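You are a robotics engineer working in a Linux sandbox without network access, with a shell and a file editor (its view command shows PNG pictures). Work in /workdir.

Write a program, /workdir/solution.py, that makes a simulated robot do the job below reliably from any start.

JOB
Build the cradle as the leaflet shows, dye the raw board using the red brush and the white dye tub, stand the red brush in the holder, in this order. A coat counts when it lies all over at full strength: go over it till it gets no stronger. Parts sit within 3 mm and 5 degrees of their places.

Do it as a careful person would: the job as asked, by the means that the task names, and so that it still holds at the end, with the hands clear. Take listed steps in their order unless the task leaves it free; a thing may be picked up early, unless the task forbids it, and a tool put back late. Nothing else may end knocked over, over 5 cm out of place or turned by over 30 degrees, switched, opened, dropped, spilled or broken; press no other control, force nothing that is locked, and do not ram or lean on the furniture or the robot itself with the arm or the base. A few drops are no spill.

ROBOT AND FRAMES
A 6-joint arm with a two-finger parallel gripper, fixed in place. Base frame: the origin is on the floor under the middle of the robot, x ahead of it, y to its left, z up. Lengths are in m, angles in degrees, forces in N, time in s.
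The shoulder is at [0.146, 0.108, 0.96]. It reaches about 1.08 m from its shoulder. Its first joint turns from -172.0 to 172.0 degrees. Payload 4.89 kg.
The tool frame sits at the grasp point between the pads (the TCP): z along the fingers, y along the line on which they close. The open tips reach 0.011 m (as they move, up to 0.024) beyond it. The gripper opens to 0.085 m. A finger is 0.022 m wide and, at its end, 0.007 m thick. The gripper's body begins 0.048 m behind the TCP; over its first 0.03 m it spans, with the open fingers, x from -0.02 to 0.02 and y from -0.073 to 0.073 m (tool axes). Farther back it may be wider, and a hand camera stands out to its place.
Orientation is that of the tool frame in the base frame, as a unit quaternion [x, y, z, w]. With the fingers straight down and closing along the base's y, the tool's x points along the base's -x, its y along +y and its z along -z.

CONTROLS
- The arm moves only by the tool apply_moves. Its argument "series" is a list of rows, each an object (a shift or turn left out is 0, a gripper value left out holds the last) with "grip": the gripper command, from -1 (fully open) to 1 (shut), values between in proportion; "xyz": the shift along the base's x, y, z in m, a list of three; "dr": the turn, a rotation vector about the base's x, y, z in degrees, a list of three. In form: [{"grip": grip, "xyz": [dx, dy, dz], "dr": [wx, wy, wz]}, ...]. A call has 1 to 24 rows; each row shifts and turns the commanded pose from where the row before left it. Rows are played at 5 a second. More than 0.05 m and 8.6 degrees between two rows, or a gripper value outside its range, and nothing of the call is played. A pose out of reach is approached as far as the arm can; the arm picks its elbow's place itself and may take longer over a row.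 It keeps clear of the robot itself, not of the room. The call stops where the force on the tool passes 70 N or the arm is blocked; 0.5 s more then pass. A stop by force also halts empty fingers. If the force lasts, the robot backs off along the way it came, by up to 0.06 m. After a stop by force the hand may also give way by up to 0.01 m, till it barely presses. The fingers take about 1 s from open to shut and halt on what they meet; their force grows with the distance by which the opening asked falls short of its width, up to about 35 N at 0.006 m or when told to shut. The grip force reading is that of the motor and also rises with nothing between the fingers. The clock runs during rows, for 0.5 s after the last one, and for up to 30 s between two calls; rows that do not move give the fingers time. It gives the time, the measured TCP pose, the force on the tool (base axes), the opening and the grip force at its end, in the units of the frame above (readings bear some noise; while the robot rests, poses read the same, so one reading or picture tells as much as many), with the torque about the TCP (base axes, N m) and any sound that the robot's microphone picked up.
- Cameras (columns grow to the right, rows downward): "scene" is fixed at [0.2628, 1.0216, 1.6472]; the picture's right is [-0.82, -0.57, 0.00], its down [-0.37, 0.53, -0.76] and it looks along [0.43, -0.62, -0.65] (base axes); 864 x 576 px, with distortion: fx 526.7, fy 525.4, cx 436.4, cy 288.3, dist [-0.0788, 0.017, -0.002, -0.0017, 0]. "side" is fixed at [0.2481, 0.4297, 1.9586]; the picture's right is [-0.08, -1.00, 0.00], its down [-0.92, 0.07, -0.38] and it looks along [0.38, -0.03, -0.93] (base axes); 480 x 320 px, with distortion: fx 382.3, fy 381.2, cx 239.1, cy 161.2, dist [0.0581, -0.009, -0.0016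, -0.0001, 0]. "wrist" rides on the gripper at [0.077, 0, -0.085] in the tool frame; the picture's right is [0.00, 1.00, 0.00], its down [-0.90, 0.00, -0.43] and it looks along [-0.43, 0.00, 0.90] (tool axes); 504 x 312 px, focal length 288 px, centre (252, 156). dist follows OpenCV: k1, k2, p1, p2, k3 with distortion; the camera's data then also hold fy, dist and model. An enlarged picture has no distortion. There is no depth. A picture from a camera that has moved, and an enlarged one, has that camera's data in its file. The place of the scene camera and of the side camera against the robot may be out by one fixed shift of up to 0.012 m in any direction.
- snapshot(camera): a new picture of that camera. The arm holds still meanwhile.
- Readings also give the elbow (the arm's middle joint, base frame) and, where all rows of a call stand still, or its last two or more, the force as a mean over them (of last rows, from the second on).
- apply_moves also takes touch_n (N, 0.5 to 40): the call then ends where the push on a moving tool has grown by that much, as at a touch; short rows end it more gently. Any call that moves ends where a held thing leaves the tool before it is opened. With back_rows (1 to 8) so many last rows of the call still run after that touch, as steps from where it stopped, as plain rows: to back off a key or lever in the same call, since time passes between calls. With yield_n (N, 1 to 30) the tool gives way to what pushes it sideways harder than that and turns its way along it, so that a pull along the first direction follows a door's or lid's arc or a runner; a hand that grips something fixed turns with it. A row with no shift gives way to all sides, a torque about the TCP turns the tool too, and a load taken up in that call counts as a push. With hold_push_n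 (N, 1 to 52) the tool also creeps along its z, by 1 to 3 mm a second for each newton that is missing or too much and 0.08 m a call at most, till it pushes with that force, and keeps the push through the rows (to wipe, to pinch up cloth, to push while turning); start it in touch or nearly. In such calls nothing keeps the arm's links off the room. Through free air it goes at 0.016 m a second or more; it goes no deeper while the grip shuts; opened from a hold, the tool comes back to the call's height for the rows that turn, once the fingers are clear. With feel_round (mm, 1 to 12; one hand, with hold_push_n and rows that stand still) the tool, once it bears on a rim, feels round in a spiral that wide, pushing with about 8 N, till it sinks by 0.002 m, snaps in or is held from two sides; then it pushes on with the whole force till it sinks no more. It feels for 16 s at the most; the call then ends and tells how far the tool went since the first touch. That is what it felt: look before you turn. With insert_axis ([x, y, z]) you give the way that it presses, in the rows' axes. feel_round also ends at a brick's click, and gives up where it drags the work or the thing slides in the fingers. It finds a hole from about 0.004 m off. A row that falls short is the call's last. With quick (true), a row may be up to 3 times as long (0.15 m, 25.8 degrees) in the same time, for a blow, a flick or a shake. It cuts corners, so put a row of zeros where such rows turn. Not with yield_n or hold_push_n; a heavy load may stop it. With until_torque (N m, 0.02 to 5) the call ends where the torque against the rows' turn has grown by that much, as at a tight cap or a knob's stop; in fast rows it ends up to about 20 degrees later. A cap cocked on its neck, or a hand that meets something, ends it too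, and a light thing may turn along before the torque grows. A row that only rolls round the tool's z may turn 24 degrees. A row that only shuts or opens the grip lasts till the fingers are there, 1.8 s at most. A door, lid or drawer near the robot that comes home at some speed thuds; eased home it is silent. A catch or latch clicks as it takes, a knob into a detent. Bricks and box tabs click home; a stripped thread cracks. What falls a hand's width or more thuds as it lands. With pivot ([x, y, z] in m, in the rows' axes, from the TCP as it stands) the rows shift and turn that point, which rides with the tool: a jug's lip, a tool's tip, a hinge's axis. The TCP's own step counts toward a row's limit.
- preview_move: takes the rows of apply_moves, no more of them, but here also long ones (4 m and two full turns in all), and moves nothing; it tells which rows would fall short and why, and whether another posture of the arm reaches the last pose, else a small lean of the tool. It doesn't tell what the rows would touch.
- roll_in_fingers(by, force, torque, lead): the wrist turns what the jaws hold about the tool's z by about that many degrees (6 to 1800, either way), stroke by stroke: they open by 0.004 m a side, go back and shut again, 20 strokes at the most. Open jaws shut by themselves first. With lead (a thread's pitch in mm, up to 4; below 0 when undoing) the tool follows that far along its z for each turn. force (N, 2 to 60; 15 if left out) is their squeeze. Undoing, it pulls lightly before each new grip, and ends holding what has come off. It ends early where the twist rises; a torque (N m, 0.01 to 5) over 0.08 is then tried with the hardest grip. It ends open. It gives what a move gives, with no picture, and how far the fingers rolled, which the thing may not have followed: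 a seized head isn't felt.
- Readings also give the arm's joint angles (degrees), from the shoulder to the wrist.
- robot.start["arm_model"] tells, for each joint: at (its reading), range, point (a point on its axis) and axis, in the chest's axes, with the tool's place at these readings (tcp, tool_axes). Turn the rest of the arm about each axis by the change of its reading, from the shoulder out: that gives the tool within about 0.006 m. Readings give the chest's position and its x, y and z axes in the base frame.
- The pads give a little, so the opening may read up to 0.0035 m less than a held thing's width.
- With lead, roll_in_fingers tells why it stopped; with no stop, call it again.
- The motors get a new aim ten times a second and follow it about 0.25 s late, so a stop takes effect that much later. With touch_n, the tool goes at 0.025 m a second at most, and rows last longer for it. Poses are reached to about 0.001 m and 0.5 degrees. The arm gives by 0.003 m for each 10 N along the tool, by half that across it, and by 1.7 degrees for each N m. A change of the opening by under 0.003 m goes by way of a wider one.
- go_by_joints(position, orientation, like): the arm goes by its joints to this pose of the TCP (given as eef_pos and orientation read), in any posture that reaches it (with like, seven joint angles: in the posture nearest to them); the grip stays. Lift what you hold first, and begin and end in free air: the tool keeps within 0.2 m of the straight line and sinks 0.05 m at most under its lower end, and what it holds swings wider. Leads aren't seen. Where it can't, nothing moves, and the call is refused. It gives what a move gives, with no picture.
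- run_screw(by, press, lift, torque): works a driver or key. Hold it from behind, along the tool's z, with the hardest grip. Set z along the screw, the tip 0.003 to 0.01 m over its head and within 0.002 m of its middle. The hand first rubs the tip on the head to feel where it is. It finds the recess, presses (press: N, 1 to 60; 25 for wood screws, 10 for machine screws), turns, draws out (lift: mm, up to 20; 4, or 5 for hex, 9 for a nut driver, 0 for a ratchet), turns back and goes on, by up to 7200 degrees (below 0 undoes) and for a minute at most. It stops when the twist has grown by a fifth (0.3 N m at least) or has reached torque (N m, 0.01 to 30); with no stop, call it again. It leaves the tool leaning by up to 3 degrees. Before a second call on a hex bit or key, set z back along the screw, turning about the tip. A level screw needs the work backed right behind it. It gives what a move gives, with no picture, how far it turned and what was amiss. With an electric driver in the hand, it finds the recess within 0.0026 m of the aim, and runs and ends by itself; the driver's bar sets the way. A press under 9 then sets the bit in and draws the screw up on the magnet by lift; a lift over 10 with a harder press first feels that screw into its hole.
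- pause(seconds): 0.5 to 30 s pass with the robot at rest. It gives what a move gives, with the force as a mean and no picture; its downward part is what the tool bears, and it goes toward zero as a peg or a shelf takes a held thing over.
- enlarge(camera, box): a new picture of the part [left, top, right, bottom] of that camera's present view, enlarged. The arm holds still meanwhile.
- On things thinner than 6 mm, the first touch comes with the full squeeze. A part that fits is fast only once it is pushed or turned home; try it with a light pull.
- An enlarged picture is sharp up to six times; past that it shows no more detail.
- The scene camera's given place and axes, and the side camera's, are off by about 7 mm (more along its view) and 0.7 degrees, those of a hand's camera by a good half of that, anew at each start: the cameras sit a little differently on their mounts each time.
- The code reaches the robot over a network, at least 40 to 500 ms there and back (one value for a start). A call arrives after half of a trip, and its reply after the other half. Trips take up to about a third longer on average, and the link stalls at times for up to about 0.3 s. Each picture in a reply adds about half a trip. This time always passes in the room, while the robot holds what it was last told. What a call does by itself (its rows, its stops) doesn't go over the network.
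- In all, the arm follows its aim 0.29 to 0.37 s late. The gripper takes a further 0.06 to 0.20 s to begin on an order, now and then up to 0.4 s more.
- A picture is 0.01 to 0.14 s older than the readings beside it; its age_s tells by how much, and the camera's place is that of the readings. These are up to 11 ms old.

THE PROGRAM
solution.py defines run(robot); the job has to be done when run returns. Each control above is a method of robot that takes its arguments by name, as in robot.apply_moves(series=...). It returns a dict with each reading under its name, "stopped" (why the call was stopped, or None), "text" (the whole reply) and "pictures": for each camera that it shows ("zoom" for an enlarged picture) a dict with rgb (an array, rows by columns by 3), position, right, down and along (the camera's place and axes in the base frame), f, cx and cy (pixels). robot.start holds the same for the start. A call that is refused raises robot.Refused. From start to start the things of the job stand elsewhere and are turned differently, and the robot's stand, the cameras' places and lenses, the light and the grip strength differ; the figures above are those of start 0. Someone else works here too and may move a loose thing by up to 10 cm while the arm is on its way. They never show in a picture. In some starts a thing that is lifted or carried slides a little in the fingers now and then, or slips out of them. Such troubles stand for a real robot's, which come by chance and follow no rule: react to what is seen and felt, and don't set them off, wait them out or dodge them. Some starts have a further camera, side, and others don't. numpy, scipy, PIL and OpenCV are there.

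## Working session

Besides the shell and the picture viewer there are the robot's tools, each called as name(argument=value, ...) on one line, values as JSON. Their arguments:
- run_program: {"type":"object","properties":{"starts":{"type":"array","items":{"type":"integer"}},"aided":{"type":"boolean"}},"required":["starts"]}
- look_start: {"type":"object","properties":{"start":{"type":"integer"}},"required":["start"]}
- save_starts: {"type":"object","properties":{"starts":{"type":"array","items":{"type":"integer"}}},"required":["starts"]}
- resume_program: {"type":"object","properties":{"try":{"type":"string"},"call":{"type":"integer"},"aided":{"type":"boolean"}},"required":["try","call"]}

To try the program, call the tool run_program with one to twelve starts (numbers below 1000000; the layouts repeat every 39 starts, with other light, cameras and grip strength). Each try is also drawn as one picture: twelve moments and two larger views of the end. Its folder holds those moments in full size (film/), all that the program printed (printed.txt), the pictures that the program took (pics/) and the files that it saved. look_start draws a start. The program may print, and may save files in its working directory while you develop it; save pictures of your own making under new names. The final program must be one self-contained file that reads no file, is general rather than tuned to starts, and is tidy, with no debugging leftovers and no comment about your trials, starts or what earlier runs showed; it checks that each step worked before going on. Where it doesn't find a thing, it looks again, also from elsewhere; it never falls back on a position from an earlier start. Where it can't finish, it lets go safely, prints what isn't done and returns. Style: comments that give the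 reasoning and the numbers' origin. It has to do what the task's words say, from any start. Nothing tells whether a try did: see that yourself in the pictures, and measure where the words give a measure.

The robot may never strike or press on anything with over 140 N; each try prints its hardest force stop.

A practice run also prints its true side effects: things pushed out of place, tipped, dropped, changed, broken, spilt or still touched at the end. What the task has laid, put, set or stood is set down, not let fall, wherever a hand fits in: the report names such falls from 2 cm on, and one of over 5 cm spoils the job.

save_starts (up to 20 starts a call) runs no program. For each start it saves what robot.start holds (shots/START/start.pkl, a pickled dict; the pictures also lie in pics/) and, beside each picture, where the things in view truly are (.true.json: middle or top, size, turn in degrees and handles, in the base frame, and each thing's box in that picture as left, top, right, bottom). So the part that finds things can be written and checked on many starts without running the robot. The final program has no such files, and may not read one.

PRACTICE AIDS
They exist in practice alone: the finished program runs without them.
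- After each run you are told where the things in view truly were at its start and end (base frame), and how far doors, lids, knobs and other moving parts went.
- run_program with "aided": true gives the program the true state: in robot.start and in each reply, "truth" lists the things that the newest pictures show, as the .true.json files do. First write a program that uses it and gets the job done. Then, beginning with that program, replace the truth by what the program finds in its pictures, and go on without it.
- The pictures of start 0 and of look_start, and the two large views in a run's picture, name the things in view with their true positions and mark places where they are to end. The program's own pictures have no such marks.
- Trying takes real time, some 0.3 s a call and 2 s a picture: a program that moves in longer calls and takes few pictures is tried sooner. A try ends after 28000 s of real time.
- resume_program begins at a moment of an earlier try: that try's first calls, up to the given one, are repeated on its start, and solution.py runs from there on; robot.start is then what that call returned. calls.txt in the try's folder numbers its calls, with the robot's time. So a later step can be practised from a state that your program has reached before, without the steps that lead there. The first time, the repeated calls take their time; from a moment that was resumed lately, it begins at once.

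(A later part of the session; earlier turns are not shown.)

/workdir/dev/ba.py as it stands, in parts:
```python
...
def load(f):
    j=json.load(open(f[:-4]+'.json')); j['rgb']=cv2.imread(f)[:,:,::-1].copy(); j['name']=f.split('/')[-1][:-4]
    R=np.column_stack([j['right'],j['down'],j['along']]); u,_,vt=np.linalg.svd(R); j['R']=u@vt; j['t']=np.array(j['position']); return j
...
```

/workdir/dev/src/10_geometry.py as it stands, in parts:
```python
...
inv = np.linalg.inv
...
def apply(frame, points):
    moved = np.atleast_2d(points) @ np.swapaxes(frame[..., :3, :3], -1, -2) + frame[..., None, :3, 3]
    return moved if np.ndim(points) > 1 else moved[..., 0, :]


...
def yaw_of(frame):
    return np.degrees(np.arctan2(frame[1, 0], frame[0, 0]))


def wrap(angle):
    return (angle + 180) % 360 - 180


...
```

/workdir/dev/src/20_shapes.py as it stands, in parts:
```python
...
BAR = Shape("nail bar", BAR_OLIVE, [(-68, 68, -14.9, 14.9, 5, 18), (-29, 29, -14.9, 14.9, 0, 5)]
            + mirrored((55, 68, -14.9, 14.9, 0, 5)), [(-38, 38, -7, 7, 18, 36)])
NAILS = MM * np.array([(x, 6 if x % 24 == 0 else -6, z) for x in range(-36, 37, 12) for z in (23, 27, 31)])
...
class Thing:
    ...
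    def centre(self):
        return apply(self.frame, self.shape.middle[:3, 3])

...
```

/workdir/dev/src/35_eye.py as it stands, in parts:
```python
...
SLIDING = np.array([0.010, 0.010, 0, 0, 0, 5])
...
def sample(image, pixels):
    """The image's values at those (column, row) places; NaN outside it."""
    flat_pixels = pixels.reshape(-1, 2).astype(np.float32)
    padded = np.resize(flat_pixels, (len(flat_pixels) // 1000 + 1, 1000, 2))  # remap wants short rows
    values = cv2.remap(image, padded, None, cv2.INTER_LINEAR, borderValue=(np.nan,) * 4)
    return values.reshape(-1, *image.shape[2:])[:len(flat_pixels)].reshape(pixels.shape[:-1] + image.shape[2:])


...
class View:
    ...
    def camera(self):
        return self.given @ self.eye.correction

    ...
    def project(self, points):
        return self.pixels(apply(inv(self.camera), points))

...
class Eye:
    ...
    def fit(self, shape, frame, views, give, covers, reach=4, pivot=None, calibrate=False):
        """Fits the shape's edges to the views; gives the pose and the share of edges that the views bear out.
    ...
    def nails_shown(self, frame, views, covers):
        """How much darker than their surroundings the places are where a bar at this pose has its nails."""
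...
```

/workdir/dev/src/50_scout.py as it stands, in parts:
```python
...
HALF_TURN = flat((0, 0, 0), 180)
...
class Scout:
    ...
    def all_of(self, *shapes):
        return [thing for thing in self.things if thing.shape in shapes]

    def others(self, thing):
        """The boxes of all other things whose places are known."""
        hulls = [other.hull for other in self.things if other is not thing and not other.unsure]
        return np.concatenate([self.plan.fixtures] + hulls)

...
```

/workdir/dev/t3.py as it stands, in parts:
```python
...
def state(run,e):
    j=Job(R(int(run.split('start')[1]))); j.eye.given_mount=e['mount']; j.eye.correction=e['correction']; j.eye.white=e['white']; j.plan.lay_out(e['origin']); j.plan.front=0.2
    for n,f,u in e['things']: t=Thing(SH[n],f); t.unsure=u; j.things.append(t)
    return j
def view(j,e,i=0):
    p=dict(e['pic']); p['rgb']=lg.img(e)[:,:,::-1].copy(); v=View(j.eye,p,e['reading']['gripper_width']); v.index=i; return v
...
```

```bash
cd /workdir && cat dev/src/70_job.py dev/src/80_run.py dev/src/90_dev.py; cat dev/e.sh dev/sm.sh dev/build.py dev/drop.sh
```

```text
# ---------------------------------------------------------------- the job
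# The cradle as the leaflet shows it, in the plate's frame (x along it, y toward the robot): the bearers on
# the dowels, the bars in their notches with both rows of four nails toward -x, the board on the nails.
SEATS = ((BEARER, flat((0, -0.042, 0.009), 0)), (BEARER, flat((0, 0.042, 0.009), 0)),
         (BAR, flat((0.095, 0, 0.020), -90)), (BAR, flat((-0.095, 0, 0.020), -90)),
         (BOARD, flat((0, 0, 0.056), 0)))
LANES = (-0.014, 0.014)  # the brush is 26 mm wide and the board 56 mm
STROKE_END = 0.103  # the 10 mm thick tip stays on the board, whose ends are at 112 mm
DIPPED = 0.014  # the tip's height in the tub: the dye stands 38 mm high, so it wets 24 of the bristles' 38 mm
BRUSH_PUSH = 3  # N: enough to lay dye on, too little to drag or tip the board on its nails
# The coat is read as log(G / B), since red clips in a bright picture, in 8 patches a lane of 9 points each.
# The brush hides the very middle.
PATCHES = MM * np.array([[(x + dx, np.sign(lane) * y, 16) for dx in (-5, 0, 5) for y in (12, 16, 20)]
                         for lane in LANES for x in (-99, -74, -49, -24, 24, 49, 74, 99)])
DYED, NO_STRONGER = 0.10, 0.03  # a full coat adds about 0.3 to the raw wood's reading, which repeats within 0.015
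MOST_ROUNDS, MOST_STEPS = 7, 100  # without setbacks it takes 2 rounds and 9 steps
MOST_SETBACKS = 14  # at any one stage of the work


class Job(Handler):
    def __init__(self, robot):
        super().__init__(robot)
        self.coated = False
        self.shades = []  # the board's patches: raw, and then after each round

    def goals(self, shape, seat):
        goal = self.plan.origin @ seat
        return [goal] if shape is BAR else [goal, goal @ HALF_TURN]

    def occupant(self, shape, seat):
        """The part that is in that seat, with some margin against the 3 mm and 5 degrees allowed."""
        for part, goal in itertools.product(self.all_of(shape), self.goals(shape, seat)):
            off = inv(goal) @ part.frame
            if np.linalg.norm(off[:2, 3]) < 0.0024 and abs(off[2, 3]) < 0.003 and np.linalg.norm(turn_of(off)) < 2.5:
                return part
        return None

    def open_seat(self):
        return next((seat for seat in SEATS if not self.occupant(*seat)), None)

    def brush_stands(self):
        """Whether the brush's tip is on the floor of the holder's slot, with the handle up."""
        brush = inv(self.all_of(HOLDER)[0].frame) @ self.all_of(BRUSH)[0].frame
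        return not self.held and brush[2, 0] > 0.97 and (abs(apply(brush, TIP)) < (0.012, 0.008, 0.012)).all()

    def build(self, shape, seat):
        """Fills a seat, after clearing away any part that lies in the way from above."""
        settled = [self.occupant(*other) for other in itertools.takewhile(lambda other: other[1] is not seat, SEATS)]
        settled += [self.occupant(*other) for other in SEATS if other[0] is shape]
        loose = [part for part in self.all_of(*PARTS) if part not in settled]
        goals = self.goals(shape, seat)
        shaft = np.concatenate([raised(goals[0], up) @ shape.hull for up in (0, 0.02, 0.04)])
        in_the_way = [part for part in loose if gaps(part.hull, shaft).min() < 0.003]
        in_the_way.sort(key=lambda part: -highest(part.hull))
        tops = [self.top_of(part) for part in in_the_way[:1] or loose if part.shape is shape or in_the_way]
        fitting = [part for part in tops if part.shape is shape]
        if fitting:
            return self.bring(fitting, goals)
        grasps = self.plan.ways_to_take(tops[0], tops[0].frame)
        if not grasps:
            return self.make_room(tops[0])
        self.take(tops[0], grasps[0])
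        self.set_aside()

    def stand_brush(self):
        holder, brush = self.all_of(HOLDER)[0], self.all_of(BRUSH)[0]
        goals = [holder.frame @ turn @ IN_HOLDER for turn in (np.eye(4), HALF_TURN)]
        if not self.held:
            return self.bring([brush], goals)
        self.deliver(min(goals, key=lambda goal: np.linalg.norm(turn_of(inv(goal) @ brush.frame))))

    def upright_at(self, point):
        """The brush's pose with its tip at that point and its breadth across the board."""
        brush, yaw = self.all_of(BRUSH)[0], yaw_of(self.plan.origin)
        options = [flat(point, yaw + turn) @ ON_TIP for turn in (0, 180)]
        return max(options, key=lambda frame: frame[:3, 1] @ brush.frame[:3, 1])

    def take_brush(self):
        brush, tub, holder = (self.all_of(shape)[0] for shape in (BRUSH, TUB, HOLDER))
        board = self.occupant(*SEATS[-1])
        self.locate(tub, [self.look_at(tub.centre, 0.27, 0)])
        views = self.look_round(holder.place + (0, 0, 0.08), 0.25)
        frame, borne = self.eye.fit(HOLDER, holder.frame, views, SLIDING, self.others(holder), 6)
        if borne > HOLDER.enough:  # it is screwed down, so these close views can only make its place more exact
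            holder.frame = frame
        self.locate(brush, views, LEANING)
        stroke_ends = apply(board.frame, [(x, y, BOARD.size[2]) for x in (-STROKE_END, STROKE_END) for y in LANES])
        points = [*stroke_ends, tub.place + (0, 0, DIPPED)]
        ways = [grasp for grasp in self.plan.ways_to_take(brush, brush.frame, rolled=False) if grasp.width < 0.015]
        grasp = self.plan.best_for(brush, ways, [self.upright_at(point) for point in points])
        if grasp.frame is None:
            raise Trouble("found no grasp of the brush that reaches tub and board")
        self.take(brush, grasp)

    def dip(self):
        """Dips the bristles, and lets them drain over the dye so that they do not drip on the way."""
        arm, tub = self.arm, self.all_of(TUB)[0]

        def tool(height):
            return self.upright_at(tub.place + (0, 0, height)) @ self.grasp

        self.travel(tool(0.08))
        self.locate(tub, [self.measure_hold()])
        arm.settle(tool(0.08), 0.003)
        touched = arm.creep(tool(DIPPED), 0.035, touch=3)
        arm.play([{}] * 5)
        arm.straight(tool(0.05), 0.01)
        arm.play([{}] * 24)
        arm.straight(tool(0.085), 0.01)
        if touched:
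            tub.unsure = True
            raise Trouble("the brush met something in the tub")

    def paint(self, board, lane):
        """Four strokes along one half of the board, beginning and ending in its middle."""
        arm = self.arm

        def tool(x, height):
            return self.upright_at(apply(board.frame, (x, lane, BOARD.size[2] + height))) @ self.grasp

        self.travel(tool(0, 0.02))
        self.measure_hold()
        free = arm.force[2]
        arm.settle(tool(0, 0.004), MM)
        for _ in range(20):
            if arm.force[2] - free > 1.5:
                break
            arm.straight(tool(0, arm.tool[2, 3] - tool(0, 0)[2, 3] - MM))
        else:
            raise Trouble("the brush did not reach the board")
        # Each stroke goes in three parts, so that the drift is made good before the board's end.
        for x in np.array([0.7, 1, 0, -0.7, -1, 0, 0.7, 1, 0, -0.7, -1, 0]) * STROKE_END:
            aim = tool(x, 0)
            aim[2, 3] = arm.tool[2, 3]
            arm.straight(aim, 0.012, hold_push_n=BRUSH_PUSH, insert_axis=[0, 0, -1])
        arm.straight(raised(arm.tool, 0.02), 0.01)

    def measure_coat(self, board):
        """Reads the board's patches, seen past the brush while that is held low over the plate's front."""
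        points = apply(board.frame, PATCHES.reshape(-1, 3))

        def off_centre(tool):
            seen = apply(inv(tool @ self.eye.mount), points)
            return abs(seen[:, :2] / seen[:, 2:] / (0.8, 0.45)).max()  # 1 is near the picture's border

        tools = [self.upright_at(apply(self.plan.origin, (0, y, z))) @ self.grasp
                 for z in (0.092, 0.12) for y in (0.03, 0.045, 0.06, 0.08)]
        self.travel(min(tools, key=lambda tool: max(off_centre(tool), 1)))
        view = self.measure_hold()
        self.confirm(board, [view], 0.2 * SLIDING)
        colour = sample(view.colour, view.project(points))
        colour[blocked(view.camera[:3, 3], points, swollen(self.held.hull, 0.002))] = np.nan
        return np.ma.masked_invalid(colour[:, 1]).reshape(len(PATCHES), -1).mean(1)

    def dye(self):
        """One more round over the whole board; the coat is done when a round has made it no stronger."""
        if not self.held:
            self.take_brush()
        board = self.occupant(*SEATS[-1])
        if not self.shades:
            self.shades.append(self.measure_coat(board))
        for lane in LANES:
            self.dip()
            self.paint(board, lane)
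        self.shades.append(self.measure_coat(board))
        raw, (before, now) = self.shades[0], self.shades[-2:]
        self.coated = bool((now - before).max() < NO_STRONGER and (now - raw).min() > DYED)

    def recover(self, first_try):
        """Gets back to an empty hand in free air after a step went wrong."""
        arm, part = self.arm, self.held
        if part and not arm.holding:  # it fell, shortly before the arm stopped
            part.frame, part.unsure, self.held = arm.tool @ inv(self.grasp), True, None
            back = arm.last[:3, 3] - arm.tool[:3, 3]
            part.frame = pose(back * min(0.5, 0.07 / (np.linalg.norm(back) + MM))) @ part.frame
        if self.held:
            if lowest(arm.tool @ inv(self.grasp) @ part.shape.hull) < self.plan.bench + 0.08:
                arm.straight(raised(arm.tool, 0.02), touch_n=15)
            return self.stand_brush() if part.shape is BRUSH and first_try else self.set_aside()
        if arm.opening < 0.075:
            arm.grip(arm.opening + PLAY if arm.opening > 0.005 else 0.02)
        rise = np.clip(self.plan.bench + 0.2 - arm.tool[2, 3], 0, 0.08)  # the brush in its holder is 0.17 m high
        arm.straight(raised(arm.tool, rise), touch_n=15)
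        arm.grip(WIDE_OPEN)

    def step(self):
        """Does the next thing that the state of the work calls for; returns whether all is done."""
        unsure = [thing for thing in self.things if thing.unsure]
        seat = self.open_seat()
        dyeing = not self.coated and len(self.shades) <= MOST_ROUNDS
        if self.held and self.held.shape is not BRUSH:
            self.set_aside()
        elif self.held and (unsure or seat or not dyeing):
            self.stand_brush()
        elif unsure:
            self.find_again(unsure[0])
        elif not self.held and not self.brush_stands():
            self.stand_brush()
        elif seat:
            self.coated = False  # a last round follows any work on the cradle, which keeps the order of the steps
            self.build(*seat)
        elif dyeing:
            self.dye()
        else:
            return self.inspect()
        return False

    def inspect(self):
        """A last look at the board; what lies under it is held in place by dowels and notches."""
        board = self.occupant(*SEATS[-1])
        self.locate(board, [self.look_at(board.centre, 0.28, yaw) for yaw in (0, -60)])
        return not self.open_seat() and not any(thing.unsure for thing in self.things)

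    def work(self):
        """Works till the job is done or no headway is made; returns what is left undone."""
        self.survey()
        farthest, setbacks = 0, 0
        for _ in range(MOST_STEPS):
            reached = sum(self.occupant(*seat) is not None for seat in SEATS) + len(self.shades)
            if reached > farthest:
                farthest, setbacks = reached, 0
            try:
                if self.step():
                    break
            except Trouble as trouble:
                print(f"Setback: {trouble}")
                setbacks += 1
                for attempt in range(3):
                    try:
                        self.recover(attempt == 0)
                        break
                    except Trouble as further:
                        print(f"Setback: {further}")
                if setbacks > MOST_SETBACKS:
                    break
        checks = [(self.open_seat(), "the cradle is not complete"),
                  (not self.coated, "the coat is not known to be at full strength"),
                  (not self.brush_stands(), "the brush is not in the holder")]
        checks += [(thing.unsure, f"the {thing.shape.name} was lost from sight") for thing in self.things]
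        return [text for undone, text in checks if undone]

    def withdraw(self):
        """Lets go of whatever is still held, resting on what is under it, and takes the hand up and away."""
        if self.held:
            self.give_up_hold()
        x, z, _ = SWEEPS[0]
        self.travel(pose((x, 0.1, z), (0, -15, 0)) @ DOWN)


def run(robot):
    job = Job(robot)
    try:
        undone = job.work()
    except (Trouble, robot.Refused) as trouble:
        undone = [f"stopped early: {trouble}"]
    try:
        job.withdraw()
    except (Trouble, robot.Refused) as trouble:
        undone.append(f"the hand may not be clear: {trouble}")
    print("Not done: " + "; ".join(undone) if undone else "Done: cradle built, board dyed, brush in its holder.")


Lost=Trouble
import pickle as _pk, time as _time, traceback as _tb
LOG=[]; J=[None]; STOP_AFTER=None
def _truth_of(t,T,off):
    c=apply(t.frame,(0,0,{BEARER:.012,BAR:.018,BOARD:.0083,BRUSH:.006,TUB:.028}.get(t.shape,0)))
    c2=[x for x in T if 'centre' in x and x['name'] in {BEARER:['notched bearer'],BAR:['short nail bar'],BOARD:['raw board'],BRUSH:['red brush'],TUB:['white dye tub']}.get(t.shape,[])]
    if not c2: return ''
    x=min(c2,key=lambda x:np.linalg.norm(c-x['centre'])); yaw=wrap(yaw_of(t.frame)-x['yaw']-(90 if t.shape is BAR else 0))
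    if t.shape is not BAR: yaw=wrap(2*yaw)/2
    tilt=np.degrees(np.arccos(np.clip(t.frame[2,0 if t.shape is BRUSH else 2],-1,1)))
    return f"err {((c-x['centre'])*1000).round(1)}"+('' if t.shape in(TUB,BRUSH) else f" yaw {yaw:.1f}")+(f" tilt {tilt:.0f}/{x['tilt']}" if x['tilt'] or tilt>1.5 else '')
def _err(t): return f"{t.shape.name} {_truth_of(t,LOG[-1]['truth'] or [],0)}"
_look=Eye.look
def _dev_look(self):
    import sys
    r=self.robot.snapshot(camera='wrist'); p=dict(r['pictures']['wrist']); v=View(self,p,self.arm.opening); rgb=p.pop('rgb'); p['png']=cv2.imencode('.png',rgb[:,:,::-1])[1]; j=J[0]
    f=sys._getframe(2)
    while f.f_code.co_name in('look_at','look_round','<listcomp>','wrapped','look'): f=f.f_back
    LOG.append(dict(tag=f.f_code.co_name,cam='wrist',pic=p,reading={k:x for k,x in self.arm.reading.items() if k not in('pictures','text','truth')},truth=r.get('truth'),things=[(t.shape.name,t.frame.copy(),t.unsure) for t in j.things],
        held=None if not j.held else (j.held.shape.name,j.grasp.copy()),correction=self.correction.copy(),white=self.white.copy(),mount=self.given_mount,origin=j.plan.origin))
    v.index=len(LOG)-1
    return v
Eye.look=_dev_look
def _wrap(cls,name,before=None,after=None):
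    f=getattr(cls,name)
    def wrapped(self,*a,**k):
        b=before(self,*a,**k) if before else None; r=f(self,*a,**k)
        if after: after(self,r,b,*a,**k)
        return r
    setattr(cls,name,wrapped)
_Q=[0]
_wrap(Eye,'fit',after=lambda s,r,b,*a,**k:_Q.__setitem__(0,r[1]))
_wrap(Scout,'survey',after=lambda s,r,b:print('survey',s.plan.origin[:3,3].round(4),round(yaw_of(s.plan.origin),2),'cam',(s.eye.correction[:3,3]*1000).round(1),turn_of(s.eye.correction).round(2),'front',round(s.plan.front,3),
   *[f"\n   {t.shape.name} {(apply(inv(s.plan.origin),t.place)*1000).round(1)} {yaw_of(t.frame):.1f} {_truth_of(t,[x for e in LOG[:3] for x in e['truth'] or []],0)}" for t in s.things[1:]]))
_wrap(Eye,'track',after=lambda s,r,b,*a,**k:_Q.__setitem__(0,r[1]))
_wrap(Scout,'sighted',after=lambda s,r,b,t,v,*a:print(f"   sight #{v[-1].index}/{len(v)} q{_Q[0]:.2f}",_err(Thing(t.shape,r)) if r is not None else t.shape.name+' NONE '+_err(t)))
def _limit(s,*a):
    if s.arm.reading['clock']>LIMIT[0]: raise RuntimeError('dev time limit')
LIMIT=[1500]
_wrap(Job,'step',before=_limit)
_wrap(Scout,'find_again',before=lambda s,t:print('find_again',t.shape.name,t.place.round(3),'#',len(LOG)),after=lambda s,r,b,t:print(f'   found q{_Q[0]:.2f}',t.place.round(3),_err(t)))
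_wrap(Handler,'take',before=lambda s,p,g:print(f"take {p.shape.name} t={s.arm.reading['clock']} cost {g.cost:.1f} roll {g.roll} w {g.width:.3f} at {(g.frame[:3,3]*1000).round()} z {(p.frame@g.frame)[:3,2].round(2)}"))
_wrap(Handler,'measure_hold',before=lambda s:s.grasp.copy(),after=lambda s,r,b:print(f"   hold #{r.index} q{_Q[0]:.2f} moved {((b@inv(s.grasp))[:3,3]*1000).round(1)} {turn_of(b@inv(s.grasp)).round(1)}",_err(s.held)))
_wrap(Handler,'feel_about',before=lambda s,g:(s.arm.tool,s.arm.reading['clock']),after=lambda s,r,b,g:print(f"   felt {r} at {(g[:3,:3].T@(s.arm.tool-b[0])[:3,3]*1000).round(1)} in {s.arm.reading['clock']-b[1]:.0f}s F {s.arm.force}"))
_wrap(Handler,'seat',after=lambda s,r,b,g:print(f"   seat {r} left {(s.arm.tool-g@s.grasp)[2,3]*1000:.1f} F {s.arm.force}"))
_wrap(Handler,'press_home',after=lambda s,r,b,g:print(f"   pressed left {r*1000:.1f} off {((s.arm.tool@inv(s.grasp)-g)[:2,3]*1000).round(1)} F {s.arm.force}"))
_wrap(Job,'measure_coat',after=lambda s,r,b,bd:print(f'   coat #{len(LOG)-1}',((r-(s.shades[0] if s.shades else 0))*100).round().filled(-99).astype(int).tolist()))
_wrap(Job,'paint',before=lambda s,b,l:_F.clear(),after=lambda s,r,b,*a:print('   paint F',_F[-16:]))
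_F=[]
_wrap(Arm,'play',after=lambda s,r,b,*a,**k:_F.append(round(float(s.force[2]),1)))
_run=run; _init=Job.__init__
def _dev_init(self,robot): J[0]=self; _init(self,robot)
Job.__init__=_dev_init
def run(robot):
    t=_time.process_time()
    with open('log.txt','w') as f, contextlib.redirect_stdout(f):
        try: _run(robot)
        except Exception: print(_tb.format_exc().rstrip())
    T=open('log.txt').read(); print(T.split('\n')[-2][:100],'| setbacks',T.count('Setback'))
    _pk.dump(LOG,open('log.pkl','wb'))
_wrap(Planner,'way_to_slide',after=lambda s,r,b,p:print('slide',r[0].shape.name,'self' if r[0] is p else 'other',(apply(inv(r[0].frame),r[1][:3,3])*1000).round(),r[1][:3,2].round(2),(r[2][:3,3]*1000).round()))
_wrap(Planner,'by_way_of',after=lambda s,r,b,*a:print('   staged',round(r[0].cost,1),None if r[1] is None else (apply(inv(s.origin),r[1][:3,3])*1000).round()))
_wrap(Handler,'attainable',after=lambda s,r,b,g:np.linalg.norm(turn_of(r@inv(g)))>1 and print('   tipped',np.linalg.norm(turn_of(r@inv(g))).round()))
#!/bin/bash
# apply an edit script from stdin
cd /workdir/dev; (echo "from ed import sub"; cat) > _e.py; python3 _e.py && cd .. && python3 dev/build.py 90_dev
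#!/bin/bash
# short story of runs
for r in "$@"; do echo "== $r"; grep -E "DROP|Setback|^take|found|leaflet|caught|felt|shove|Done|Not done|Error" runs/$r/log.txt | sed 's/  */ /g; s/nail bar/bar/g; s/Setback: /!/; s/ roll 0//; s/ w 0\.0[0-9]* / /; s/it slipped out of the fingers/slip/; s/ F \[.*//' | cut -c1-${W:-84} | uniq | head -${N:-60}; done
import glob,sys,os
os.chdir('/workdir')
fs=sorted(glob.glob('dev/src/[0-8]*.py'))
extra=[f'dev/src/{a}.py' for a in sys.argv[1:]]
open('solution.py','w').write(''.join(open(f).read() for f in fs+extra).rstrip()+'\n')
#!/bin/bash
cd /workdir; python3 dev/build.py 90_dev 96_drop; sed -i "s/__MODE__/$1/; s/__SEED__/${2:-0}/" solution.py; python3 -c "import solution"
```

```bash
cd /workdir && ls runs | tail -30; cat dev/t3.py dev/t30.py dev/t31.py dev/lg.py; R=$(ls -d runs/*120* | tail -1); echo $R; sed -n 1,200p $R/log.txt | cut -c1-170
```

```text
028_start63
029_start61
030_start3
030_start8
031_start3
031_start8
032_start78
032_start79
032_start80
032_start81
032_start83
032_start86
032_start87
032_start88
032_start91
032_start92
032_start95
032_start97
041_start120
041_start178
041_start195
041_start197
041_start218
041_start249
041_start280
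041_start282
041_start283
041_start290
041_start357
041_start81
# replay of hunts on look_round triples of a log: every loose thing near the middle is searched as if lost
import sys,time; sys.path[:0]=['.','dev']
import lg,pickle,solution as S
from solution import *
from solution import _truth_of
SH={s.name:s for s in (PLATE,LEAFLET,HOLDER,BRUSH,TUB,BOARD,BEARER,BAR)}
class R:
    def __init__(s,n): s.start=pickle.load(open(f'shots/{n%39}/start.pkl','rb'))
def state(run,e):
    j=Job(R(int(run.split('start')[1]))); j.eye.given_mount=e['mount']; j.eye.correction=e['correction']; j.eye.white=e['white']; j.plan.lay_out(e['origin']); j.plan.front=0.2
    for n,f,u in e['things']: t=Thing(SH[n],f); t.unsure=u; j.things.append(t)
    return j
def view(j,e,i=0):
    p=dict(e['pic']); p['rgb']=lg.img(e)[:,:,::-1].copy(); v=View(j.eye,p,e['reading']['gripper_width']); v.index=i; return v
if __name__=='__main__':
    run=sys.argv[1]; L=lg.load(run)
    for i in map(int,sys.argv[2:]):
        j=state(run,L[i]); V=[view(j,L[k],k) for k in(i,i+1,i+2)]; T=[x for k in(i,i+1,i+2) for x in L[k]['truth']]
        cam=V[1].camera; c=cam[:3,3]+cam[:3,2]*(0.83-cam[2,3])/cam[2,2]
        lost=[t for t in j.things if t.unsure]
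        for t in lost+[t for t in j.all_of(TUB,BRUSH,*PARTS) if not t.unsure and np.linalg.norm(t.centre[:2]-c[:2])<0.16]:
            t0=time.time(); sc,f=j.hunt(t,V,pose(c)@boxes((-200,200,-200,200,-30,130))[0])
            print(run,i,'LOST' if t.unsure else '',t.shape.name,round(float(sc),2),f'{np.linalg.norm(f[:2,3]-c[:2])*1000:.0f}mm '+_truth_of(Thing(t.shape,f),T,0) if f is not None else None,f'{time.time()-t0:.0f}s',flush=True)
            if t.unsure and f is not None and sc>CERTAIN: t.frame,t.unsure=f,False
# replay of surveys with the pictures brightened till the bench reads LEVEL
import sys; sys.path[:0]=['.','dev']
from t26 import *
import io,contextlib
def bview(j,e,g):
    p=dict(e['pic']); p['rgb']=np.clip(lg.img(e)[:,:,::-1]*g,0,255).astype(np.uint8); return View(j.eye,p,e['reading']['gripper_width'])
def replay(run,level,cast=(1,1,1)):
    j,L,n=fresh(run); j.eye.balance([view(j,e) for e in L[:3]]); w0=j.eye.white.copy(); g=(level/np.exp(w0[2]) if level else 1)*np.array(cast); w0[:2]+=-np.diff(np.log(cast))
    sw=[e for e in L if e['tag']=='sweep']; cl=[e for e in L if e['tag']=='survey'] or sw[3:]+sw[:1]
    j.sweep=lambda x,z,pl:[bview(j,e,g) for e in (sw[:3] if len(pl)==3 else sw[3:])]; j.look_at=lambda *a:bview(j,cl.pop(0),g); s=''
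    try:
        with contextlib.redirect_stdout(io.StringIO()): j.survey()
    except Trouble as e: s=' !'+str(e)
    T=true_things(n); err=[min(np.linalg.norm(t.centre-x.centre) for x in T if x.shape is t.shape)*1000 for t in j.things if t.shape is not LEAFLET]
    V=[bview(j,e,g) for e in sw[:3]]
    return f"{n} dw {((j.eye.white-w0)[:2]*100).round(1)} front {j.plan.front:.3f} err {max(err,default=0):.1f} m "+' '.join(f'{j.eye.match(t.shape,V,t.frame)*10:.0f}' for t in j.things)+s
if __name__=='__main__':
    runs={int(r.split('start')[1]):r for r in all_runs()}
    for level in eval(sys.argv[1]):
        for n in eval(sys.argv[2]): print(level,replay(runs[n],level),flush=True)
import sys; sys.path[:0]=['.','dev']
from t26 import *
run=sys.argv[1]; L=lg.load(run); j=state(run,L[-1]); n=int(run.split('start')[1]); V=[view(j,e) for e in L[:3]]; print(j.eye.white,np.exp(j.eye.white[2]),np.mean([v.clipped.any(2) for v in V]))
sh=SH[sys.argv[2]]
for t in true_things(n):
    if t.shape is sh:
        f,b=j.eye.fit(sh,t.frame,V,SLIDING,j.plan.fixtures); print(b,j.eye.match(sh,V,f),[np.nanmean(j.eye.tinted(sh.tint,V,apply(f,p))).round(2) for p in(sh.core,sh.shell)])
        c=np.concatenate([sample(v.colour,v.project(apply(f,sh.core))) for v in V])-j.eye.white; c=c[np.isfinite(c[:,0])]
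        print(np.percentile(np.column_stack([np.degrees(np.arctan2(c[:,1],c[:,0])),np.hypot(c[:,0],c[:,1]),c[:,2]]),(10,50,90),axis=0).T.round(2).tolist())
print([(t.shape.name,t.place.round(3)) for t in j.things[4:]])
C=lg.load('041_start120')
lg.sheet([('like',cv2.cvtColor((np.nan_to_num(v.likeness(sh.tint))*255).astype(np.uint8),8)) for v in V[2:]]+[(str(i),lg.img(C[i])) for i in map(int,sys.argv[3:])],3,504)
import pickle,cv2,numpy as np,sys
def load(run): return pickle.load(open(f'runs/{run}/log.pkl','rb'))
def img(e): return cv2.imdecode(e['pic']['png'],1)
def sheet(items,cols=3,w=504):
    ims=[]
    for lab,im in items:
        im=cv2.resize(im,(w,int(w*0.62)),interpolation=cv2.INTER_AREA if im.shape[1]>w else cv2.INTER_CUBIC); cv2.putText(im,lab,(4,15),0,0.5,(0,255,255),1); ims.append(im)
    while len(ims)%cols: ims.append(ims[0]*0)
    cv2.imwrite('dev/s.png',np.vstack([np.hstack(ims[i:i+cols]) for i in range(0,len(ims),cols)]))
if __name__=='__main__':
    L=load(sys.argv[1])
    if len(sys.argv)==2: print(' '.join(f"{i}:{e['tag']}({e['reading']['gripper_width']*1000:.0f})" for i,e in enumerate(L)))
    else:
        idx=[int(a) for a in sys.argv[4:]]; sheet([(f"{i} {L[i]['tag']}",img(L[i])) for i in idx],int(sys.argv[2]),int(sys.argv[3]))
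runs/041_start120
survey [0.7553 0.2414 0.7991] 89.99 cam [1.5 0.3 1.2] [-0.18  0.05  0.38] front 0.19 
   leaflet [360.9  35.2   0. ] -90.3  
   holder [-305.  -23.    0.] 0.2  
   red brush [-299.   -22.9   86.5] 90.2 err [ 0.2  1.4 -0.4] 
   white dye tub [-213.    56.5    0. ] 116.6 err [-0.2  1.4 -0.9] 
   board [  1.4 124.2   0. ] 88.4 err [ 0.1  1.8 -0.6] yaw 0.4 
   bearer [289.5 161.8   0. ] 84.1 err [ 0.5  0.9 -0.9] yaw 0.1 
   bearer [350.2  91.1   0. ] -92.9 err [ 0.2  1.6 -0.9] yaw 0.1 
   nail bar [-375.4  135.6    0. ] 83.8 err [ 0.6  1.  -0.9] yaw -0.2 
   nail bar [-403.8   49.4    0. ] -97.7 err [-0.1  1.6 -0.9] yaw 0.3
take bearer t=29.9 cost 0.6 roll 0 w 0.024 at [ 4.  0. 29.] z [ 0.01  0.26 -0.97]
   sight #8/1 q0.87 bearer err [ 0.6  1.7 -0.9] yaw 0.2
   sight #9/1 q0.87 bearer err [ 0.1  3.  -0.9] yaw 0.2
   hold #10 q0.97 moved [ 0.4 -0.3  0.6] [0.  0.3 0.1] bearer err [-0.3  0.8  0.2] yaw 0.3
   hold #11 q0.96 moved [ 0.2  0.8 -0.5] [ 0.  -0.7 -0.2] bearer err [ 0.7  0.5 -0.7] yaw -0.2
   pressed left -0.0 off [-0.3 -0.4] F [ 1.04 -1.86  5.31]
   seat True left -0.0 F [ 1.04 -1.86  5.31]
   sight #12/1 q0.69 bearer err [ 0.3  1.2 -0.9] yaw -0.1
take bearer t=95.7 cost 0.6 roll 0 w 0.024 at [-4.  0. 29.] z [ 0.03  0.26 -0.97]
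   sight #13/1 q0.90 bearer err [ 0.6  0.9 -0.9] yaw 0.2
   sight #14/1 q0.01 bearer NONE bearer err [-49.4  30.9  -0.9] yaw 0.2
Setback: the bearer is not where it was
find_again bearer [0.594 0.531 0.799] # 15
   found q0.91 [0.644 0.502 0.799] bearer err [ 0.9  1.5 -0.9] yaw -0.5
take bearer t=126.3 cost 0.6 roll 0 w 0.024 at [-4.  0. 29.] z [-0.03 -0.26 -0.97]
   sight #18/1 q0.89 bearer err [ 0.9  1.9 -0.9] yaw -0.5
   sight #19/1 q0.83 bearer err [ 0.5  1.1 -0.9] yaw -0.4
   hold #20 q0.92 moved [0.3 0.  0.6] [ 0.  -0.1  0. ] bearer err [ 0.8  1.3 -0.8] yaw -0.5
   hold #21 q0.94 moved [ 0.7  0.3 -3.8] [-0.   0.1  0.1] bearer err [ 0.2  0.1 -0.4] yaw 0.2
   pressed left 0.2 off [ 0.1 -1.4] F [-0.16 -0.16  4.78]
   seat True left 0.2 F [-0.16 -0.16  4.78]
   sight #22/1 q0.93 bearer err [ 0.   1.  -0.9] yaw 0.1
take nail bar t=187.6 cost 3.1 roll 0 w 0.030 at [-19.   0.  26.] z [ 0.08  0.76 -0.64]
   sight #23/1 q0.96 nail bar err [ 0.5  0.8 -0.9] yaw -0.4
   sight #24/1 q0.96 nail bar err [ 0.7  1.  -0.9] yaw -0.3
   hold #25 q0.99 moved [-0.4 -0.2  0.6] [ 0.   0.2 -0. ] nail bar err [ 0.6  0.9 -0.1] yaw -0.5
   hold #26 q0.58 moved [-0.7 -0.1 -1.2] [-0.   1.  -0.3] nail bar err [-0.  -0.4 12.6] yaw -0.4 tilt 1/2
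   pressed left 15.2 off [-0.2 -0.6] F [ 2.5  -6.4   2.68]
   felt True at [-1.6  0.1 -2.3] in 12s F [ 7.2 -6.7  3.1]
   felt False at [-0.6 -0.5  0.2] in 56s F [11.7 -1.8  2.4]
   seat False left 13.0 F [11.7 -1.8  2.4]
   hold #27 q0.76 moved [ 0.9  1.2 -2.6] [-0.  -0.7  0.4] nail bar err [0.8 1.  8. ] yaw 0.5 tilt 1/10
   pressed left 15.4 off [ 2.4 -0.1] F [-6.64 -1.15  5.53]
   felt True at [-1.9  0.6 -2.2] in 3s F [-1.6 -0.8  0.1]
   felt False at [-1.9 -0.5  0.2] in 56s F [7.3 4.3 2.9]
   seat False left 10.3 F [7.3 4.3 2.9]
Setback: the nail bar would not go into its place
Setback: it slipped out of the fingers
find_again nail bar [0.604 0.405 0.958] # 28
   found q0.84 [0.596 0.46  0.814] nail bar err [ 0.1  1.7 -1. ] yaw 179.7 tilt 90/90
take nail bar t=411.8 cost 4.1 roll 0 w 0.030 at [-18.   0.  29.] z [-0.06 -0.42 -0.91]
   sight #31/1 q0.98 nail bar err [-0.1  1.4 -0.9] yaw 0.3
   sight #32/1 q0.96 nail bar err [ 0.2  1.8 -0.9] yaw 0.4
Setback: it slipped out of the fingers
find_again nail bar [ 0.707 -0.162  0.816] # 33
   found q0.90 [ 0.707 -0.161  0.799] nail bar err [ 0.2  1.8 -0.9] yaw -0.2
take nail bar t=457.4 cost 4.7 roll 0 w 0.030 at [-18.   0.  29.] z [-0.06 -0.42 -0.91]
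   sight #36/1 q0.96 nail bar err [-0.   1.7 -0.9] yaw -0.1
   sight #37/1 q0.96 nail bar err [ 0.   1.8 -0.9] yaw 0.0
   hold #38 q0.97 moved [-0.2  0.1 -0.4] [-0.  -0.2 -0. ] nail bar err [ 0.   1.4 -1.7] yaw -0.2
   hold #39 q0.85 moved [ 0.5  1.  -2. ] [-0.   0.8 -0.2] nail bar err [-1.9  1.5 -0.4] yaw -0.1 tilt 1/4
   pressed left 2.1 off [ 0.1 -0.5] F [-2.6   1.    5.15]
   seat True left 2.1 F [-2.6   1.    5.15]
   sight #40/1 q0.81 nail bar err [-0.1  0.8 -2.9] yaw 0.6 tilt 0/2
   staged 4.5 [226. 144.  68.]
take nail bar t=516.3 cost 4.5 roll 0 w 0.018 at [-67. -14.   9.] z [ 0.06  0.5  -0.87]
   sight #41/1 q0.94 nail bar err [ 0.2  1.8 -1. ] yaw 179.7 tilt 90/90
   sight #42/1 q0.85 nail bar err [ 0.1  1.5 -1. ] yaw 179.6 tilt 90/90
   hold #43 q0.91 moved [-0.2 -0.3 -0.6] [-0.1 -0.1 -0.6] nail bar err [ 0.   1.3 -0.3] yaw -32.3 tilt 90/90
   hold #44 q0.83 moved [ 1.1 -3.6 -0.4] [ 0.  -0.  -2.4] nail bar err [-2.  3. -2.] yaw -90.2 tilt 90/90
   pressed left -0.6 off [0.3 0.6] F [0.55 0.5  2.56]
   seat True left -0.6 F [0.55 0.5  2.56]
   sight #45/1 q0.94 nail bar err [ 0.5  1.3 -0.9] yaw -135.7 tilt 90/90
take nail bar t=584.2 cost 1.4 roll 0 w 0.030 at [-7.  0. 29.] z [ 0.61  0.62 -0.5 ]
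   sight #46/1 q0.94 nail bar err [ 0.5  1.2 -0.9] yaw -135.9 tilt 90/90
   sight #47/1 q0.90 nail bar err [ 0.3  1.1 -0.9] yaw -136.0 tilt 90/90
Setback: the nail bar lies otherwise than was planned for
take nail bar t=596.5 cost 1.2 roll 0 w 0.030 at [ 7.  0. 29.] z [ 0.61  0.62 -0.5 ]
   sight #48/1 q0.88 nail bar err [ 0.5  1.4 -0.9] yaw 89.6 tilt 90/90
   sight #49/1 q0.77 nail bar err [ 1.   1.9 -0.9] yaw 89.7 tilt 90/90
   hold #50 q0.98 moved [ 0.5  0.5 -0. ] [ 0.  -0.2 -0.1] nail bar err [ 0.6  0.8 -1.1] yaw 72.1 tilt 90/90
   hold #51 q0.97 moved [ 1.   0.4 -0.5] [-0.  -0.5 -0. ] nail bar err [ 0.6  0.6 -1.1] yaw 179.8
   pressed left 0.0 off [-0.1 -0.3] F [-0.33  0.13  5.89]
   seat True left 0.0 F [-0.33  0.13  5.89]
   sight #52/1 q0.79 nail bar err [ 0.3  1.4 -0.9] yaw -179.9
take board t=663.0 cost 0.5 roll 0 w 0.056 at [-0.  0. 22.] z [ 0.  0. -1.]
   sight #53/1 q0.88 board err [ 0.4  1.8 -0.6] yaw 0.5
   sight #54/1 q0.95 board err [-0.   2.2 -0.6] yaw 0.5
   hold #55 q0.99 moved [-0.  -0.4 -0.2] [-0.   0.  -0.1] board err [ 0.4  2.1 -1.2] yaw 0.5
   hold #56 q0.89 moved [ 0.   0.3 -0. ] [ 0.  -0.1 -0.1] board err [-0.3  1.7 -1.5] yaw 0.0 tilt 0/1
   pressed left -0.5 off [ 0.7 -0.5] F [ 1.28 -3.06  7.93]
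   seat True left -0.5 F [ 1.28 -3.06  7.93]
   sight #57/1 q0.91 board err [ 0.4  1.6 -0.6] yaw 0.2
   sight #58/1 q0.97 white dye tub err [ 1.   1.4 -0.9]
   sight #61/3 q0.72 red brush err [ 0.4  0.9 -1.5]
take red brush t=736.0 cost 0.3 roll 0 w 0.012 at [50.  2.  6.] z [ 0.42 -0.01 -0.91]
   sight #62/1 q0.90 red brush err [ 0.5  1.1 -1.5]
   sight #63/1 q0.82 red brush err [ 0.7  0.9 -1.5]
   hold #64 q0.86 moved [ 1.9 -0.1 -0.9] [-0.  -0.1 -0.2] red brush err [0.7 0.8 0.3]
   hold #65 q0.89 moved [-0.6 -0.6  0.3] [0.  0.1 0.1] red brush err [ 1.3  1.  -0.1]
   sight #65/1 q0.92 board err [ 1.1  1.1 -0.6] yaw 0.0
   coat #65 [22, 22, 23, 23, 22, 21, 21, 21, 23, 22, 22, 23, 23, 23, 23, 22]
   hold #66 q0.85 moved [ 0.1  0.3 -0.7] [-0.  -0.1 -0.4] red brush err [0.5 0.5 0.3]
   sight #66/1 q0.91 white dye tub err [ 1.4  1.3 -0.9]
   hold #67 q0.91 moved [-1.1 -0.5  0.2] [-0.  -0.   0.4] red brush err [ 1.3  1.2 -1.1]
   paint F [-0.3, 1.2, 3.7, 2.9, 2.7, 2.4, 1.9, 2.7, 3.1, 3.3, 3.3, 2.8, 2.5, 2.8, 3.5, -0.3]
   hold #68 q0.83 moved [ 0.6  0.3 -0.1] [ 0.   0.1 -0.4] red brush err [ 1.2  0.5 -1.2]
   sight #68/1 q0.92 white dye tub err [ 1.4  1.4 -0.9]
   hold #69 q0.90 moved [-0.6 -0.4  0.4] [-0.   0.   0.3] red brush err [ 1.4  0.3 -0.8] tilt 0/1
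   paint F [-0.4, 0.1, 2.7, 3.8, 3.7, 3.0, 2.3, 2.3, 3.9, 2.7, 3.3, 1.8, 2.5, 2.8, 3.9, 0.1]
   hold #70 q0.90 moved [-0.1 -0.3 -0. ] [ 0.   0.1 -0.1] red brush err [ 2.   1.2 -1.2]
   sight #70/1 q0.88 board err [ 0.7  1.2 -0.6] yaw 0.1
   coat #70 [30, 32, 33, 31, 31, 29, 27, 29, 32, 36, 37, 36, 35, 34, 32, 31]
   hold #71 q0.83 moved [ 0.3  0.3 -0.4] [-0.  -0.1 -0.3] red brush err [ 1.8  1.4 -1. ]
   sight #71/1 q0.89 white dye tub err [ 1.3  1.3 -0.9]
   hold #72 q0.91 moved [-3.4 -0.2  0.2] [0.  0.  0.3] red brush err [ 1.2  1.  -0.3] tilt 1/1
   paint F [-0.2, -0.5, 2.1, 2.2, 2.6, 2.0, 2.1, 2.7, 3.2, 2.2, 2.6, 2.8, 2.5, 2.5, 2.9, -0.4]
   hold #73 q0.85 moved [ 0.   0.4 -0.1] [ 0.  -0.  -0.4] red brush err [ 1.2  0.7 -0.8]
   sight #73/1 q0.92 white dye tub err [ 1.7  1.4 -0.9]
   hold #74 q0.90 moved [-0.2 -0.5  0.1] [0.  0.  0.3] red brush err [ 1.9  0.9 -1.4] tilt 0/1
   paint F [-0.2, 0.4, 2.3, 3.2, 2.9, 2.6, 2.2, 2.6, 3.4, 2.2, 3.6, 2.1, 2.8, 2.6, 3.3, -0.3]
   hold #75 q0.89 moved [ 0.1  0.5 -0.3] [ 0.   0.1 -1.1] red brush err [ 1.   0.8 -1.4]
   sight #75/1 q0.80 board err [ 1.   1.3 -0.6] yaw 0.1
   coat #75 [29, 31, 33, 31, 31, 28, 27, 28, 32, 35, 36, 35, 34, 33, 31, 31]
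   hold #76 q0.87 moved [-0.5 -0.4  0.2] [-0.  -0.   0.6] red brush err [ 2.2  1.  -1. ] tilt 1/1
   pressed left -0.4 off [ 0.  -0.1] F [0.08 0.65 6.58]
   seat True left -0.4 F [0.08 0.65 6.58]
   sight #79/3 q0.73 red brush err [ 0.7  1.1 -1.3]
   sight #81/2 q0.94 board err [ 0.4  1.5 -0.6] yaw 0.1
Done: cradle built, board dyed, brush in its holder.
```

```bash
cd /workdir && cat dev/t26.py | head -40; ls runs | wc -l; du -sh runs; python3 dev/lg.py 041_start120 3 504 45 46 47 48 49 52
```

```text
# tints of things in the first sweep of all logs
import sys,glob,os; sys.path[:0]=['.','dev']
from t3 import *
from mk import truth
def first(run):
    c=f'dev/cache/{run}.pkl'
    if not os.path.exists(c):
        L=lg.load(run); pickle.dump([e for e in L[:12] if e.get('tag') in('sweep','survey')],open(c,'wb'))
    return pickle.load(open(c,'rb'))
os.makedirs('dev/cache',exist_ok=True)
def all_runs():
    seen={}
    for p in sorted(glob.glob('runs/*/log.pkl')):
        r=p.split('/')[1]
        if int(r[:3])>=12: seen[int(r.split('start')[1])]=r
    return [seen[k] for k in sorted(seen)]
def true_things(n):
    T=truth(n%39); h=[x for x in T if 'red brush' in x['name']][0]['centre']; O=flat((h[0]-0.0228,h[1]+0.305,0.8),90)
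    out=[Thing(PLATE,O),Thing(HOLDER,flat((h[0],h[1],0.8),0)),Thing(BRUSH,flat((h[0],h[1],0.8),0)@IN_HOLDER)]
    for x in T:
        for k,sh,dy in (('bearer',BEARER,0),('bar',BAR,90),('raw board',BOARD,0),('tub',TUB,0)):
            if x['name'].endswith(k): out.append(Thing(sh,flat((*x['centre'][:2],0.8),x['yaw']+dy)))
    return out
def fresh(run):
    L=first(run); n=int(run.split('start')[1]); j=Job(R(n if n%39<25 else 0)); j.eye.given_mount=L[0]['mount']; return j,L,n
if __name__=='__main__':
  for run in all_runs():
    try: j,L,n=fresh(run)
    except Exception as e: continue
    V=[view(j,e) for e in L[:3]]; j.eye.balance(V); s=f'{n:3d} w {(j.eye.white[:2]*100).round().astype(int)} {np.exp(j.eye.white[2]):.0f}'
    for sh in (PLATE,BOARD,BEARER,BAR):
        t=[t for t in true_things(n) if t.shape is sh][0]
        P=apply(t.frame,[(x*sh.size[0]/2,y*sh.size[1]/2,sh.size[2]) for x in np.linspace(-.55,.55,15) for y in np.linspace(-.5,.5,5)])
        c=np.concatenate([sample(v.colour,v.project(P)) for v in V])-j.eye.white; c=c[np.isfinite(c[:,0])]
        m=np.median(c,axis=0); s+=f' | {np.degrees(np.arctan2(m[1],m[0])):.0f} {np.hypot(*m[:2]):.2f} {m[2]:.1f} L{np.nanmean(j.eye.tinted(sh.tint,V,P))*10:.0f}'
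    print(s)
127
2.4G	runs
```

View /workdir/dev/s.png

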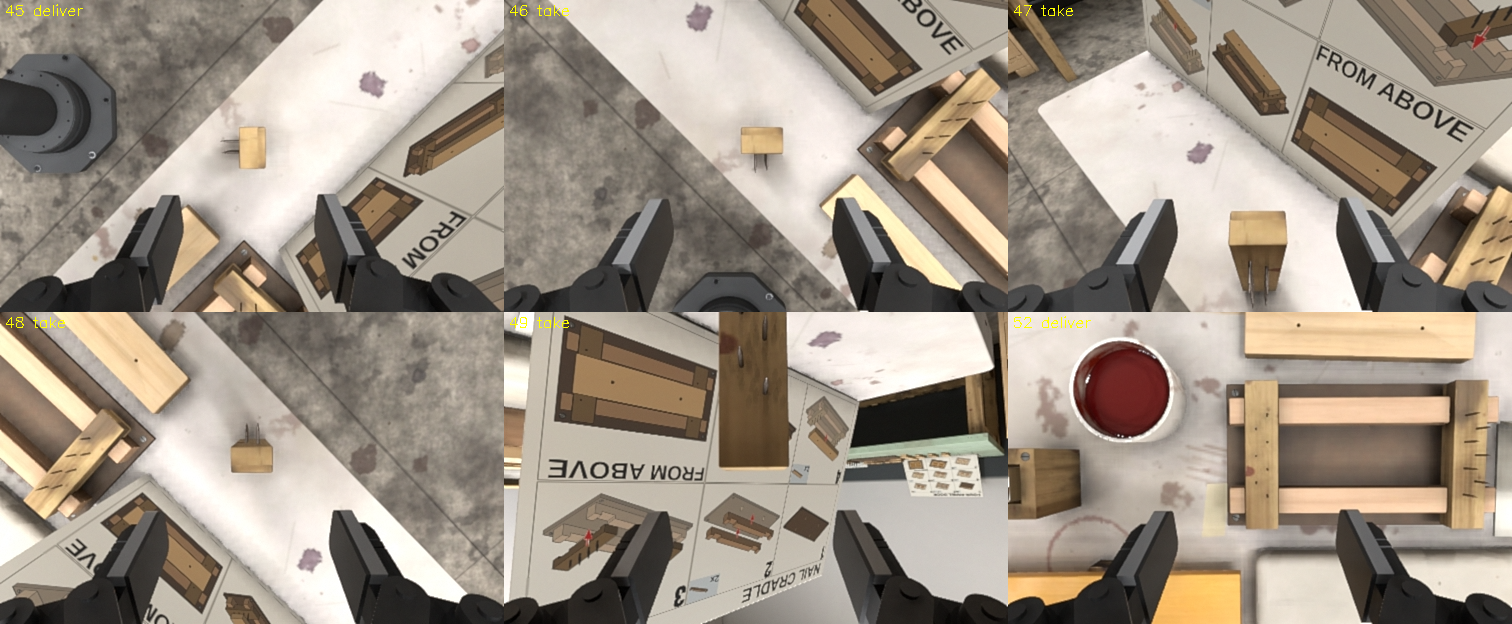

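```bash
cd /workdir && cat > dev/t32.py <<'EOF'
# how well do single views tell a bar's direction?
import sys,glob; sys.path[:0]=['.','dev']
from t3 import *
rows=[]
for p in sorted(glob.glob('runs/*/log.pkl')):
    run=p.split('/')[1]
    if int(run[:3])<20 or int(run.split('start')[1])%39>24: continue
    L=lg.load(run)
    for i,e in enumerate(L):
        if e['tag'] not in('take','deliver','sweep','nearby','examined') or not e['truth'] or len(e['things'])<10: continue
        j=state(run,e); v=None
        for t in j.all_of(BAR):
            if t.frame[2,2]<0.99: continue
            c=[x for x in e['truth'] if x['name']=='short nail bar' and np.linalg.norm(np.array(x['centre'][:2])-t.centre[:2])<0.006 and x['tilt']<3]
            if not c: continue
            v=v or view(j,e)
            px=v.project(apply(t.frame,NAILS))
            if not np.isfinite(sample(v.blank,px)).all(): continue
            f,b=j.eye.fit(BAR,t.frame,[v],SLIDING,j.others(t),3)
            if b<0.5: continue
            if abs(wrap(yaw_of(f)-c[0]['yaw']-90))>90: f=f@HALF_TURN
            s=[j.eye.nails_shown(f@k,[v],j.others(t)) for k in(np.eye(4),HALF_TURN)]
            eye=apply(inv(f),v.camera[:3,3])
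            rows.append((run,i,e['tag'],*eye,*s))
pickle.dump(rows,open('dev/nails.pkl','wb')); print(len(rows))
EOF
time python3 dev/t32.py; python3 - <<'EOF'
import pickle,numpy as np
R=pickle.load(open('/workdir/dev/nails.pkl','rb'))
A=np.array([r[3:] for r in R]); d=np.linalg.norm(A[:,:3],axis=1); ax=np.degrees(np.arctan2(abs(A[:,0]),A[:,2])); ay=np.degrees(np.arctan2(abs(A[:,1]),A[:,2]))
for dl,dh in((0,.22),(.22,.36),(.36,1)):
  for xl,xh in((0,10),(10,25),(25,70)):
    for yl,yh in((0,10),(10,25),(25,70)):
        m=(d>dl)&(d<=dh)&(ax>=xl)&(ax<xh)&(ay>=yl)&(ay<yh)
        if m.sum(): df=A[m,3]-A[m,4]; print(dl,xl,yl,m.sum(),'true',np.percentile(A[m,3],(0,50)).round(3),'diff',np.percentile(df,(0,5,50)).round(3),'ratio',np.percentile(A[m,3]/(A[m,4]+1e-6),(0,5,50)).round(2))
EOF
```

```text
1640
0 0 0 26 true [0.133 0.201] diff [0.129 0.132 0.194] ratio [12.3  15.46 30.13]
0 0 10 1 true [0.076 0.076] diff [0.071 0.071 0.071] ratio [13.48 13.48 13.48]
0 0 25 1 true [0.606 0.606] diff [0.591 0.591 0.591] ratio [40.92 40.92 40.92]
0 10 0 37 true [0.122 0.185] diff [0.12  0.123 0.178] ratio [16.97 18.55 36.3 ]
0 10 10 3 true [0.041 0.439] diff [0.041 0.079 0.427] ratio [32.91 33.17 35.53]
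0 25 0 116 true [0.026 0.221] diff [-0.065 -0.027  0.031] ratio [0.79 0.91 1.14]
0 25 10 6 true [0.136 0.202] diff [-0.009 -0.006  0.017] ratio [0.95 0.97 1.09]
0 25 25 9 true [0.184 0.277] diff [0.134 0.138 0.182] ratio [2.83 2.87 8.47]
0.22 0 0 225 true [0.023 0.179] diff [0.021 0.117 0.172] ratio [ 9.14 16.51 41.9 ]
0.22 0 10 116 true [0.032 0.114] diff [0.026 0.049 0.1  ] ratio [ 3.48  4.65 10.93]
0.22 0 25 24 true [0.    0.382] diff [0.    0.066 0.346] ratio [ 0.    2.06 14.67]
0.22 10 0 85 true [0.009 0.231] diff [0.008 0.141 0.223] ratio [12.65 20.86 42.97]
0.22 10 10 52 true [0.014 0.305] diff [0.014 0.038 0.257] ratio [ 5.31  5.38 21.79]
0.22 10 25 35 true [0.02  0.424] diff [0.02  0.086 0.402] ratio [ 2.84  5.38 18.21]
0.22 25 0 17 true [0.021 0.236] diff [0.012 0.014 0.227] ratio [ 1.48  1.7  24.86]
0.22 25 10 49 true [0.024 0.292] diff [0.013 0.096 0.274] ratio [ 2.24  2.81 19.  ]
0.22 25 25 17 true [0.026 0.23 ] diff [0.015 0.044 0.204] ratio [ 2.2   2.34 10.  ]
0.36 0 10 32 true [0.114 0.181] diff [0.096 0.097 0.166] ratio [ 4.39  4.43 21.14]
0.36 0 25 108 true [0.058 0.15 ] diff [0.048 0.062 0.119] ratio [1.53 2.09 7.34]
0.36 10 0 13 true [0.196 0.213] diff [0.188 0.189 0.206] ratio [22.92 27.69 43.38]
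0.36 10 10 73 true [0.074 0.223] diff [0.019 0.087 0.209] ratio [ 1.35  3.54 21.34]
0.36 10 25 165 true [0.041 0.149] diff [0.02  0.07  0.131] ratio [ 1.93  2.1  18.29]
0.36 25 0 76 true [0.038 0.086] diff [0.009 0.019 0.049] ratio [1.12 1.4  2.33]
0.36 25 10 171 true [0.036 0.137] diff [-0.024 -0.003  0.109] ratio [0.65 0.95 4.95]
0.36 25 25 170 true [0.024 0.088] diff [-0.052 -0.021  0.038] ratio [0.33 0.65 2.19]
real	1m6.704s
user	1m5.760s
sys	0m1.759s
```

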